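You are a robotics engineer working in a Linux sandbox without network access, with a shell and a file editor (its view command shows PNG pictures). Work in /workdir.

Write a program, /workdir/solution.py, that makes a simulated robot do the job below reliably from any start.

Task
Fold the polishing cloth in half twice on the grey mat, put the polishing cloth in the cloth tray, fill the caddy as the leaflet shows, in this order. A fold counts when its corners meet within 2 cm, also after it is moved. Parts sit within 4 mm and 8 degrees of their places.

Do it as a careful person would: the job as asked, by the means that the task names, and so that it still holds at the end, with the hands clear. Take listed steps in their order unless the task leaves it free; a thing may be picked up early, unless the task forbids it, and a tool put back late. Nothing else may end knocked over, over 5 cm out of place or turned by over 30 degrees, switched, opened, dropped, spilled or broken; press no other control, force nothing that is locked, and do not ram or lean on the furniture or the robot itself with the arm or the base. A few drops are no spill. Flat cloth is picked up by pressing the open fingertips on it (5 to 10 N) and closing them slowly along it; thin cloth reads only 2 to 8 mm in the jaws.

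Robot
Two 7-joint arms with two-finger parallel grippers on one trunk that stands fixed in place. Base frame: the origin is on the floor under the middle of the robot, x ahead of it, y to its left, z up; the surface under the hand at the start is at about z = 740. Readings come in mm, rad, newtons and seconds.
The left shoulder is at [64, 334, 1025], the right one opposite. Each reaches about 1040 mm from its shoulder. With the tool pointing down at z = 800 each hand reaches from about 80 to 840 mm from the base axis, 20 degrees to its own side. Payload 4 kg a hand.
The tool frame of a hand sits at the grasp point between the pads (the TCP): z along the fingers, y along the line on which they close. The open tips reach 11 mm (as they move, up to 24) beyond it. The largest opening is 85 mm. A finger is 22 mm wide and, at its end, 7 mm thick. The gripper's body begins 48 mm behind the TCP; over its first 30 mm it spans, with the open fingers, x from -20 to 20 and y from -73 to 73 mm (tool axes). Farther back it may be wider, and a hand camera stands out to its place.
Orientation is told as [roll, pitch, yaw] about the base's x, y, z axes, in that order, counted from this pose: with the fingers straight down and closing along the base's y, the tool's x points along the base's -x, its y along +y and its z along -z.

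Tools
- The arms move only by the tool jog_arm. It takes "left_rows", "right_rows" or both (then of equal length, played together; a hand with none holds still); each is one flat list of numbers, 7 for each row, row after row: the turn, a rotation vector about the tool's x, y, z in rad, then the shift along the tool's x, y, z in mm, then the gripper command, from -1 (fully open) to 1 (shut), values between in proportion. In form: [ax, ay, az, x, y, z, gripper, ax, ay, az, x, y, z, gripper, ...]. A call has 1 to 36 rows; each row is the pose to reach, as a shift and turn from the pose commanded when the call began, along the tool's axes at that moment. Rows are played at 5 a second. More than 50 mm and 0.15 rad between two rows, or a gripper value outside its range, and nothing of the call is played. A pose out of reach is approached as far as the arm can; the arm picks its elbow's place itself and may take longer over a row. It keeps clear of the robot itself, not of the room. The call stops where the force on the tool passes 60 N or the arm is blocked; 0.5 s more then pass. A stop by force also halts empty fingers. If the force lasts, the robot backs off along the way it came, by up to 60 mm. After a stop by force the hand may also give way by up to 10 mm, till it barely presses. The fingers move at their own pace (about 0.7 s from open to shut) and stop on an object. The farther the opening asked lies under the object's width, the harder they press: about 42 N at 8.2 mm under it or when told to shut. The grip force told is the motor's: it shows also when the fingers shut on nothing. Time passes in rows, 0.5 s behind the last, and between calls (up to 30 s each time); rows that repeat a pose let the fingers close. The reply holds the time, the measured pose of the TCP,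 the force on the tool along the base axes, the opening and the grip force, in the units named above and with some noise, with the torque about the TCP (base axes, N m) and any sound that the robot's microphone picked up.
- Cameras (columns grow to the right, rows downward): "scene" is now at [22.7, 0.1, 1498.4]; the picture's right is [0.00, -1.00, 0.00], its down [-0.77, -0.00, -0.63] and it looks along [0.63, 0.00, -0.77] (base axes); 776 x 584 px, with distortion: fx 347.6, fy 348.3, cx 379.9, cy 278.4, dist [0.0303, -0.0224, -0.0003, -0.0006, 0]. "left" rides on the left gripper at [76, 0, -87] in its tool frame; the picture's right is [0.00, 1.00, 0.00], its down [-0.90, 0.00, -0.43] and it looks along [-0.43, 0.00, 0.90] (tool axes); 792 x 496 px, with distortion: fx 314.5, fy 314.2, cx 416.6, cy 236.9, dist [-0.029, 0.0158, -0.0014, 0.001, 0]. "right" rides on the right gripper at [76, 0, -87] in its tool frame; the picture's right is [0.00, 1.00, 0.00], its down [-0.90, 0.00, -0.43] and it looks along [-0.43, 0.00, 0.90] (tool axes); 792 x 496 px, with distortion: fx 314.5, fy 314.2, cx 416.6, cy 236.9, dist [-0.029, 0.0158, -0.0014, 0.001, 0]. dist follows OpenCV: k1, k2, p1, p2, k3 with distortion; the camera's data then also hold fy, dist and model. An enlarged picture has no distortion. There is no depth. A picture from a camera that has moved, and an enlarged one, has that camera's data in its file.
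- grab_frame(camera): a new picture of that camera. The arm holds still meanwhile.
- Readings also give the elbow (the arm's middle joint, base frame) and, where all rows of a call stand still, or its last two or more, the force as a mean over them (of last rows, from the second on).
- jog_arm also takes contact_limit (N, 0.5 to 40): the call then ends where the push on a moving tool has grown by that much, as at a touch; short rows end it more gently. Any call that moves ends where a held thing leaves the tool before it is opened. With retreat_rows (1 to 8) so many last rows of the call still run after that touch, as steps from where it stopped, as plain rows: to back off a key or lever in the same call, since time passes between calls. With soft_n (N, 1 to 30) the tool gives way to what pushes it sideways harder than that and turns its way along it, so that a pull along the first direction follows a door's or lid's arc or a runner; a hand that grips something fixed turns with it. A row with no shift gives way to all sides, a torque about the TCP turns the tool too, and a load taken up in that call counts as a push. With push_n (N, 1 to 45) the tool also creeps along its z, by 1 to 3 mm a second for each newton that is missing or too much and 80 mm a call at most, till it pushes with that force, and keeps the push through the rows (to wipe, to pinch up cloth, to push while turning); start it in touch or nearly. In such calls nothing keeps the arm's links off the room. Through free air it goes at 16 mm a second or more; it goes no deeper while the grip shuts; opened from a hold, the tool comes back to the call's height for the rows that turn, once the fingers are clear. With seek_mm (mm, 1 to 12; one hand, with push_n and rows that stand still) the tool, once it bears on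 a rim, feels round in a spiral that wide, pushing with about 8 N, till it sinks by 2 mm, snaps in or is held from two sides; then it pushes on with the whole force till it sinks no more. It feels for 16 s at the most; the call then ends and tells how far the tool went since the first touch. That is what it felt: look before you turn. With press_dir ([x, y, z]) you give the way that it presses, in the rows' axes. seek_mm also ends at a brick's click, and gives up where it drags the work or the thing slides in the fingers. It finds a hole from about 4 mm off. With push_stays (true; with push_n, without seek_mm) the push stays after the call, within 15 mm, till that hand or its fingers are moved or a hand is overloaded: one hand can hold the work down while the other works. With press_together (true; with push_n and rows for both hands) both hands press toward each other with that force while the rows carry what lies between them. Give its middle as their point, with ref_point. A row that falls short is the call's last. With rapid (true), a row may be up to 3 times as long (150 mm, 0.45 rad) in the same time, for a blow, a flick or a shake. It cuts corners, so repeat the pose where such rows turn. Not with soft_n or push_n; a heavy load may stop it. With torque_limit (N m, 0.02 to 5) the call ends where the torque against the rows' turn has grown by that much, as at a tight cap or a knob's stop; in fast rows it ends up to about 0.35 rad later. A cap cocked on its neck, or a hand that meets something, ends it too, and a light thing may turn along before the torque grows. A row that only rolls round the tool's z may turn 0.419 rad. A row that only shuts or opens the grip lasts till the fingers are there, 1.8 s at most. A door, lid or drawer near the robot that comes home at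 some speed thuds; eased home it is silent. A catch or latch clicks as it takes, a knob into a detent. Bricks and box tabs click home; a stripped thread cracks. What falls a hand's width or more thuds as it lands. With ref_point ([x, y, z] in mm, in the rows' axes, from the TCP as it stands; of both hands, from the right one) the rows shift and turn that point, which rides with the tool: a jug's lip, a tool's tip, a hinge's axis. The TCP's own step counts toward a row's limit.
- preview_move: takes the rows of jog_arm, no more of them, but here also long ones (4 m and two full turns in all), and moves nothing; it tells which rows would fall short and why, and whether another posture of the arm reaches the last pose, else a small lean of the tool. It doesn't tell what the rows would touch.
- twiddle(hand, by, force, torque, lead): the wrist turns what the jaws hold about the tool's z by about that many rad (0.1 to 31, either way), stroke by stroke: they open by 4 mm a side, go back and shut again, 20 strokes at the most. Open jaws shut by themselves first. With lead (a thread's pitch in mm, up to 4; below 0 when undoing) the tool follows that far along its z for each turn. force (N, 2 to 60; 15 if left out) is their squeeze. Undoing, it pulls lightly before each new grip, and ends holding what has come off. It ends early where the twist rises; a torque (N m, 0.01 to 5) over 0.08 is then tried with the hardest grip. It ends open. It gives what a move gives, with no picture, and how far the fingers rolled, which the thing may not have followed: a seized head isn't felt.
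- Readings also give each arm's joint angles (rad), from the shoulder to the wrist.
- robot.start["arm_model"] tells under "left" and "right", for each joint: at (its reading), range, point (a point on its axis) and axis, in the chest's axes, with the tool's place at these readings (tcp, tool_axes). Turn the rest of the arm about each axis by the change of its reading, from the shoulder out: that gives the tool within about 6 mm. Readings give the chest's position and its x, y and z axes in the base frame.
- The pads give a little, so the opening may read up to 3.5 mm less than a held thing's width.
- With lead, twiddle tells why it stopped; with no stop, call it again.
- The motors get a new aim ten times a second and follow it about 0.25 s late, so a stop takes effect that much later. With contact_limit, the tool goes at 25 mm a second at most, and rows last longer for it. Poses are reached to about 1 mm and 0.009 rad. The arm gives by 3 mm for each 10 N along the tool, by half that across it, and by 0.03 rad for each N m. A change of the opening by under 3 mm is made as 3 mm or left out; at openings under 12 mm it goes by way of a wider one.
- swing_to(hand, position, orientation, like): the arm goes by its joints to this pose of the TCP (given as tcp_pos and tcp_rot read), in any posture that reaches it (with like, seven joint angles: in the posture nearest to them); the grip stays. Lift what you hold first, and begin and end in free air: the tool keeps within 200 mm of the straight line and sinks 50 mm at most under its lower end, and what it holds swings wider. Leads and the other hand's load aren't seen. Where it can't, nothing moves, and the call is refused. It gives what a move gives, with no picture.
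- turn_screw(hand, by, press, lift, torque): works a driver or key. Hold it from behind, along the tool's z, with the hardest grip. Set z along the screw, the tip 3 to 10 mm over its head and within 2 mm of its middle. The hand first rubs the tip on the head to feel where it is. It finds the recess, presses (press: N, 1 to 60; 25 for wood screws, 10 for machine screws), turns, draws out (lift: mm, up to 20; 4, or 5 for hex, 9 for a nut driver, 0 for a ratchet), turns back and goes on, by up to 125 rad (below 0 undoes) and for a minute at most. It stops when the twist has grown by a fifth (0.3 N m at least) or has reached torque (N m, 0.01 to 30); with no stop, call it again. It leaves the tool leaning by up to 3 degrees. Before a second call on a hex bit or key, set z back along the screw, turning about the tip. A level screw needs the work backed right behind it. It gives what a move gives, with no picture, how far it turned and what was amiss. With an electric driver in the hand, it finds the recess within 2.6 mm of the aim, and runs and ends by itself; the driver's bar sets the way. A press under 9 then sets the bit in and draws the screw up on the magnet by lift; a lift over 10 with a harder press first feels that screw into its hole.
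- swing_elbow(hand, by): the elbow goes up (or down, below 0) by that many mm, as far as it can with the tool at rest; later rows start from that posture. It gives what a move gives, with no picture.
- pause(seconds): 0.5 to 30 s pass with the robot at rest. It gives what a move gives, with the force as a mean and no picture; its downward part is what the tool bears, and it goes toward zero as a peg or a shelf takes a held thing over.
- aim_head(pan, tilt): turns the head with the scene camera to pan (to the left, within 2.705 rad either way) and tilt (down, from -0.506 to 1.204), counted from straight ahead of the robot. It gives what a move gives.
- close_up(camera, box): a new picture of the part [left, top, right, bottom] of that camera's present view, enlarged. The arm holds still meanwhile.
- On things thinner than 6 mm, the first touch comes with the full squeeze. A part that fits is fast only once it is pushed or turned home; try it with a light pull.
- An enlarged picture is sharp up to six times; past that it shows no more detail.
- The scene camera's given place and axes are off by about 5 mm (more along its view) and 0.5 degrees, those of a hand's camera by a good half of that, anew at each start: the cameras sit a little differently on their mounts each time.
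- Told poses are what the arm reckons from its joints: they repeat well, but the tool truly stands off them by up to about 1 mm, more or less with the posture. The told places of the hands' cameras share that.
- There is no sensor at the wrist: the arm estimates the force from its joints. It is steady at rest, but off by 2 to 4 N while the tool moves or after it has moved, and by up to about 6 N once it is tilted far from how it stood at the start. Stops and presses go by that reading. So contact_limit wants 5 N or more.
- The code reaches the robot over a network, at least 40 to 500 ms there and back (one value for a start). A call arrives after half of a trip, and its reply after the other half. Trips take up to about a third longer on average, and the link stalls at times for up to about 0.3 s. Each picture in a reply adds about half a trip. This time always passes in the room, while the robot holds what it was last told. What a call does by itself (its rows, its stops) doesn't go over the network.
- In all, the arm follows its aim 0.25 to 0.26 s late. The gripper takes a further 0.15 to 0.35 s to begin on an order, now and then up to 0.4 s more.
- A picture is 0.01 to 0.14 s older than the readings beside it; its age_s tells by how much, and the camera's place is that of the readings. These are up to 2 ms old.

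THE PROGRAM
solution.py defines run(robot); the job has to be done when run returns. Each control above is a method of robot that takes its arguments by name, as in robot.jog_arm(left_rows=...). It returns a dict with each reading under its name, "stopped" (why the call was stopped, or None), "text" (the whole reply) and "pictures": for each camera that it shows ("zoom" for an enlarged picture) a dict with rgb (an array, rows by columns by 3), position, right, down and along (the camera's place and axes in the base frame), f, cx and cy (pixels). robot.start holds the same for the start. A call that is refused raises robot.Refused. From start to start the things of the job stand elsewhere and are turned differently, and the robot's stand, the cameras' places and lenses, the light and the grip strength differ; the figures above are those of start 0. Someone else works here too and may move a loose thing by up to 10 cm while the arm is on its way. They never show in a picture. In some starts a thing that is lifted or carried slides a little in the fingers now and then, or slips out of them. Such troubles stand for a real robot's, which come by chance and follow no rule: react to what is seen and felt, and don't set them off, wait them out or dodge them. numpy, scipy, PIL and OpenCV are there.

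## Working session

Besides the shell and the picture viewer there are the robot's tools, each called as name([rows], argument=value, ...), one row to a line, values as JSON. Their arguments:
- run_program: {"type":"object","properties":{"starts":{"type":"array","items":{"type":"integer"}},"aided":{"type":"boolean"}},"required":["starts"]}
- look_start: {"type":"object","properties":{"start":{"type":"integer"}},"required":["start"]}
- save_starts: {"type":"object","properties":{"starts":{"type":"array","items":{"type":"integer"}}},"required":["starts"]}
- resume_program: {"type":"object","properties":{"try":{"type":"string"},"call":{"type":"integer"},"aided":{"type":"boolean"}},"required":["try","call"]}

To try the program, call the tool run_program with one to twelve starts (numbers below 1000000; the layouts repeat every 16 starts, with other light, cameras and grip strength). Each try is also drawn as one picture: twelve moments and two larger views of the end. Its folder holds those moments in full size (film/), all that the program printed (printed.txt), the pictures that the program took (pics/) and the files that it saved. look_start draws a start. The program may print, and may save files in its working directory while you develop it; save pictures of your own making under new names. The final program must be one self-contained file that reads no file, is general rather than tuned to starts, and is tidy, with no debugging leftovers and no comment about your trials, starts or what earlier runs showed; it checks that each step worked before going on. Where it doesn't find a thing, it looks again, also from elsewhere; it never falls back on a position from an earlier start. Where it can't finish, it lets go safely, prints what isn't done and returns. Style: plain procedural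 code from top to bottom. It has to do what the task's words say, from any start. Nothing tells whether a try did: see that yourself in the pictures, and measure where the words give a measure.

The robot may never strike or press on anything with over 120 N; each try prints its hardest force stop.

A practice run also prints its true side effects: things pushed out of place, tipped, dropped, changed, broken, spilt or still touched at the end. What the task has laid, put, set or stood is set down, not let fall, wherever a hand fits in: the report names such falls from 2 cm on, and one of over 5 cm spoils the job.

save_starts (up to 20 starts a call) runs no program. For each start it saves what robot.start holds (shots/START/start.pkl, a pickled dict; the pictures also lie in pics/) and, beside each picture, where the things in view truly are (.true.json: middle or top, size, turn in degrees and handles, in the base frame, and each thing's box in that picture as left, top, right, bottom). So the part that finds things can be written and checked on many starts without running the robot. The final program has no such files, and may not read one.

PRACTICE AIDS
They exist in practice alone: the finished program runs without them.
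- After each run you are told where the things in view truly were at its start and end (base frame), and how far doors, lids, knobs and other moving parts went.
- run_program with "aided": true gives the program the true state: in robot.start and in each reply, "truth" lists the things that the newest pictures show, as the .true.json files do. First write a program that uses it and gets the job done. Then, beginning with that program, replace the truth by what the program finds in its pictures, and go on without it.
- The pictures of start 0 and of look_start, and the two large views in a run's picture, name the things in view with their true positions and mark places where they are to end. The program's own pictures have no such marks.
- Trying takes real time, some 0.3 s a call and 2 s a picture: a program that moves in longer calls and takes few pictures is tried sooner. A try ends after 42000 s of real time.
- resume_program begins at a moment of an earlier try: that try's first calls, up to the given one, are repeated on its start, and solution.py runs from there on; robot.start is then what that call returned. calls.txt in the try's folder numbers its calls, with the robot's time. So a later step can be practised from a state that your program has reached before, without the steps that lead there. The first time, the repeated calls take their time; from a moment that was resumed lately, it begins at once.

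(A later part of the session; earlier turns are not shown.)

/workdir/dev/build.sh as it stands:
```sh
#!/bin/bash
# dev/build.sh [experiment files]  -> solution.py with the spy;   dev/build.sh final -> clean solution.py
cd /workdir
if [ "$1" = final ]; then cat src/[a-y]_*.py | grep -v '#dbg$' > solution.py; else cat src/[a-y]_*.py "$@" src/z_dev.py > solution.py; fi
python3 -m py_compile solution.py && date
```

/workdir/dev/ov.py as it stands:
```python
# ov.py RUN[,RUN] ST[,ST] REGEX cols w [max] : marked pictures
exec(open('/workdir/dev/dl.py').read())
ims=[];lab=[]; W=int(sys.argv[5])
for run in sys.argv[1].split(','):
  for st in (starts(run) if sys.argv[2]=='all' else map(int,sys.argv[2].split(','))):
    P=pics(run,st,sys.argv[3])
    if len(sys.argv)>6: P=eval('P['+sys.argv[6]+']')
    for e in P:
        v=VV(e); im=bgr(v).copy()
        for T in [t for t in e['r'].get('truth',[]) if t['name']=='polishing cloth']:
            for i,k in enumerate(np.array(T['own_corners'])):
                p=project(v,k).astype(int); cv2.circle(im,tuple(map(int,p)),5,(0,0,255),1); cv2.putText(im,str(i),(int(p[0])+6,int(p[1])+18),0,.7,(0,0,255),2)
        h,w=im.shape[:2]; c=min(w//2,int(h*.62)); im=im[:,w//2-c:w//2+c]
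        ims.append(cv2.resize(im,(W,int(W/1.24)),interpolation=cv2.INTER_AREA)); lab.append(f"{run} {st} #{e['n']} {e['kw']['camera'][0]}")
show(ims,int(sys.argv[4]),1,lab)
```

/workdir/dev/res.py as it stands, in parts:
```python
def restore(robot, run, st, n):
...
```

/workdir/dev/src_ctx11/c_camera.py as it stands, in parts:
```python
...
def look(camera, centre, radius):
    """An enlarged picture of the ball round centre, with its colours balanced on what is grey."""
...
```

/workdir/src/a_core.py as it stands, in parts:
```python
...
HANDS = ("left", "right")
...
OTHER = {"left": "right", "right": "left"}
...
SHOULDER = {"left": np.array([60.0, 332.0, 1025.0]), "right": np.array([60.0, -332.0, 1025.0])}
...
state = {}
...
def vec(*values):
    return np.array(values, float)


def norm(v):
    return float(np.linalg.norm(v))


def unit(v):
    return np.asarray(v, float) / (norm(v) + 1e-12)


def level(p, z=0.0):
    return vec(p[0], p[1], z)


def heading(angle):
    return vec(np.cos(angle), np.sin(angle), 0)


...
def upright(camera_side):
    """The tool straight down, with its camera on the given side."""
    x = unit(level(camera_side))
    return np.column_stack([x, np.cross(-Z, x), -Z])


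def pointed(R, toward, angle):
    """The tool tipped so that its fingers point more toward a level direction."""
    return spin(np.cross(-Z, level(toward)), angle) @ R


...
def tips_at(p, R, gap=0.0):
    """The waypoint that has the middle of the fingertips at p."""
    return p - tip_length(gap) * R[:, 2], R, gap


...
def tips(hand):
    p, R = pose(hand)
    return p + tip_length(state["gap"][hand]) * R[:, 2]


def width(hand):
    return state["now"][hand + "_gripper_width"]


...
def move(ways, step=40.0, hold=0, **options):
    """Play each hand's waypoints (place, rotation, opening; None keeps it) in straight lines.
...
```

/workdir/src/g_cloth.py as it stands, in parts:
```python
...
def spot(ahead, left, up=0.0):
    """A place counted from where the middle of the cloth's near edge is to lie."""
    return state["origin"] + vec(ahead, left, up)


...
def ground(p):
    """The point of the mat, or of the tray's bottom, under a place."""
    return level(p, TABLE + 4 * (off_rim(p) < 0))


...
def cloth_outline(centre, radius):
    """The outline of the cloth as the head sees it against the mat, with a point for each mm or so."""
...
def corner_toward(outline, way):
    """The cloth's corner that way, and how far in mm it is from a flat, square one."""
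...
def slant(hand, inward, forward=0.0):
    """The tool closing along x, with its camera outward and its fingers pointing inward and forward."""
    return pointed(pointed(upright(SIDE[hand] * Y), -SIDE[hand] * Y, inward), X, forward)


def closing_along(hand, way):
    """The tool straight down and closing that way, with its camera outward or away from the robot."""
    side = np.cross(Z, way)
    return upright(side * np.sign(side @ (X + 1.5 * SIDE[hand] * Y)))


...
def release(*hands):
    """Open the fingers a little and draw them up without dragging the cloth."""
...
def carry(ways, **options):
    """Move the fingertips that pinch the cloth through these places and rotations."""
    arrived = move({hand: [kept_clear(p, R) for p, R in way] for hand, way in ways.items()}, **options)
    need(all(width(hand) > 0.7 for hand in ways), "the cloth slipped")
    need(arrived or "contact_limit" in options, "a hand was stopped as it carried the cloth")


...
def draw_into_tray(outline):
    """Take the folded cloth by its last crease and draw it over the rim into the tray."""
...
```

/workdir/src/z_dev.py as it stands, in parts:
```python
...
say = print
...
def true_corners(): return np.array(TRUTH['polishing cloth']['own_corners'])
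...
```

```bash
cd /workdir; cat dev/x.sh; cat > dev/k1.py <<'EOF'

def sweep2(grips, gap_more, drop, cap, press, steps=7):
    above, down, shut = {}, {}, {}
    for hand, (edge, inward, bite) in grips.items():
        R0, gap = closing_along(hand, inward), bite + gap_more
        stretch = level(edge + bite * inward - SHOULDER[hand])
        lean = np.clip((norm(stretch) - 705) / 250, 0.15 * (OTHER[hand] in state["pinching"] and R0[0, 0] > 0.95), 0.2)
        def at(opening, height=0):
            tilt = min(drop / (opening + 7), cap)
            R = pointed(R0, inward, tilt); R = pointed(R, R[:, 0], lean * np.sign(stretch @ R[:, 0]))
            up = height - press + 10 * lean + (opening / 2 + 7) * np.sin(tilt)
            return tips_at(ground(edge) + (bite - opening / 2) * inward + up * Z, R, opening)
        above[hand], down[hand] = [at(gap, 100)] * bool(norm(tips(hand) - edge) > 60) + [at(gap, 30)], at(gap)
        shut[hand] = [at(opening) for opening in np.linspace(gap, 0, steps)[1:]]
    move(above, step=48); move(down, step=6, hold=1, contact_limit=22)
    F = [state['now'][hand + '_wrist_force'][2] for hand in grips]
    move(shut, hold=2)
    say('F', F, [state['now'][hand + '_wrist_force'][2] for hand in grips], 'W', [width(hand) for hand in grips])
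    state["pinching"].update({hand: bite for hand, (_, _, bite) in grips.items()})
def rel(tag, L):
    look('scene', level(true_corners().mean(0), 745) + vec(70, 70, 0), 130); k = true_corners()
    say(tag, *[np.round(k[i] - k[L[0]]).astype(int).tolist() for i in L[1:]], round(cdist(k, k).max()))
def transfer(run, st, n, L, bite, *a):
    def experiment(robot):
        restore(robot, run, st, n)
        outline = cloth_outline(spot(80, 130), 280); k = true_corners(); say('before', *[(k[i] - k[L[0]]).astype(int).tolist() for i in L[1:]])
        far, near = (corner_toward(outline, Y + side * X)[0] for side in (1, -1))
        crease = outline[np.argmin(np.linalg.norm(outline - (far + near) / 2 + 5 * X, axis=1))]
        sweep2({"left": (crease, np.cross(unit(far - near), Z), bite)}, *a)
        left = heading(state["tray turn"] + np.pi / 2)
        R, end = pointed(closing_along("left", left), -left, 0.5), state["tray"] + (95 - bite) * left
        way = [tips("left") + vec(20, 10, 30), end - 190 * left + 70 * Z, end - 60 * left + 70 * Z, end + 20 * Z]
        carry({"left": [(p, R) for p in way[:2]]}, step=25); rel('lifted', L)
        carry({"left": [(p, R) for p in way[2:]]}, step=25, hold=1); rel('laid', L)
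        release("left"); move({"left": (spot(-20, 480, 200), upright(X))}); rel('end', L)
    return experiment
EOF
grep -E '^P r 4' runs/028_start1352/out.txt | tail -1 | cut -c1-200; grep -E '^#16[5-9]' runs/028_start1352/out.txt | cut -c1-80
echo "experiment = transfer('028', 1352, 169, (2,1,0,3), 28, 16, 6.5, 0.3, 3.5)" > /tmp/v.py; dev/build.sh dev/res.py dev/k1.py /tmp/v.py
```

```text
#!/bin/bash
# usage: dev/x.sh expfile  -> solution.py = xbase + expfile
cat /workdir/dev/xbase.py "$@" > /workdir/solution.py; python3 -m py_compile /workdir/solution.py && date
P r 4 [-19,-163,13] [-18,-170] err [-2.02,1.55,-1] [-2.02,-0.45] mem [0.48,0.55] rel [[-2,3,6],[3,-1,6],[0,0,0],[-1,5,12]] [3, 2] 13
#165 [358 2131] close peek<match_top_corner<fold_cloth right
#166 [363 2142] jog_a step_aside<folded_outline<put_in_tray |l [389.1,227.0,929.
#167 [365 2146] jog_a folded_outline<put_in_tray<fold_cloth |l [349.9,407.2,940.
#168 [365 2148] close find_tray_again<folded_outline<put_in_tray scene
#169 [365 2151] close cloth_outline<folded_outline<put_in_tray scene
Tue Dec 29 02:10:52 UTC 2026
```

resume_program(try="028_start1352", call=169, aided=true)

```text
start 1352: the program ran to its end; ended at 389 s after 13 calls; force stops 0; side effects: none; picture: runs/029_start1352/film.png
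truly, at the start (base frame, mm): polishing cloth middle [412.0, -34.0, 760.0], its own corners [[500.0, -40.0, 747.0], [452.0, -116.0, 741.0], [325.0, -32.0, 741.0], [425.0, 73.0, 741.0]], 24% lying open; grey mat top [598.0, -85.0, 740.0], turned -90.0 degrees; tray top [468.0, 250.0, 744.0], turned -90.0 degrees; four-hole caddy middle [412.0, -268.0, 754.0], turned 172.0 degrees; cleaner bottle middle [476.0, -525.0, 796.0], turned -143.0 degrees; dust blower middle [633.0, -353.0, 804.0], turned -52.0 degrees; swab tube middle [603.0, -209.0, 782.0], turned 22.0 degrees; lens brush middle [318.0, -409.0, 748.0], turned 84.0 degrees; caddy leaflet middle [789.0, -287.0, 873.0], turned -89.0 degrees; cloth tray middle [468.0, 250.0, 751.0], turned -90.0 degrees
truly, at the end (base frame, mm): polishing cloth middle [460.0, 252.0, 748.0], its own corners [[389.0, 191.0, 752.0], [380.0, 173.0, 752.0], [376.0, 172.0, 747.0], [390.0, 194.0, 754.0]], 29% lying open; grey mat top [598.0, -85.0, 740.0], turned -90.0 degrees; tray top [468.0, 250.0, 744.0], turned -90.0 degrees; four-hole caddy middle [411.0, -378.0, 754.0], turned 172.0 degrees; cleaner bottle middle [476.0, -525.0, 796.0], turned -143.0 degrees; dust blower middle [615.0, -367.0, 804.0], turned -52.0 degrees; swab tube middle [515.0, -345.0, 782.0], turned 22.0 degrees; lens brush middle [318.0, -409.0, 748.0], turned 84.0 degrees; cloth tray middle [468.0, 250.0, 751.0], turned -90.0 degrees; scrap tray middle [538.0, 480.0, 754.0], turned -90.0 degrees; controller faceplate middle [498.0, 685.0, 761.0], turned -90.0 degrees; game controller middle [474.0, 685.0, 751.0], turned -90.0 degrees; new thumb stick middle [495.0, 708.0, 766.0], turned -90.0 degrees; caddy leaflet middle [789.0, -287.0, 873.0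], turned -89.0 degrees
before [3, -1, 6] [-2, 3, 6] [-1, 5, 12]
F [9.6] [12.3] W [7.6]
lifted [3, 0, 6] [13, 17, 5] [14, 20, 7] 25
laid [4, 1, 5] [13, 19, 5] [14, 22, 7] 27
end [4, 1, 5] [13, 19, 5] [14, 22, 7] 27
```

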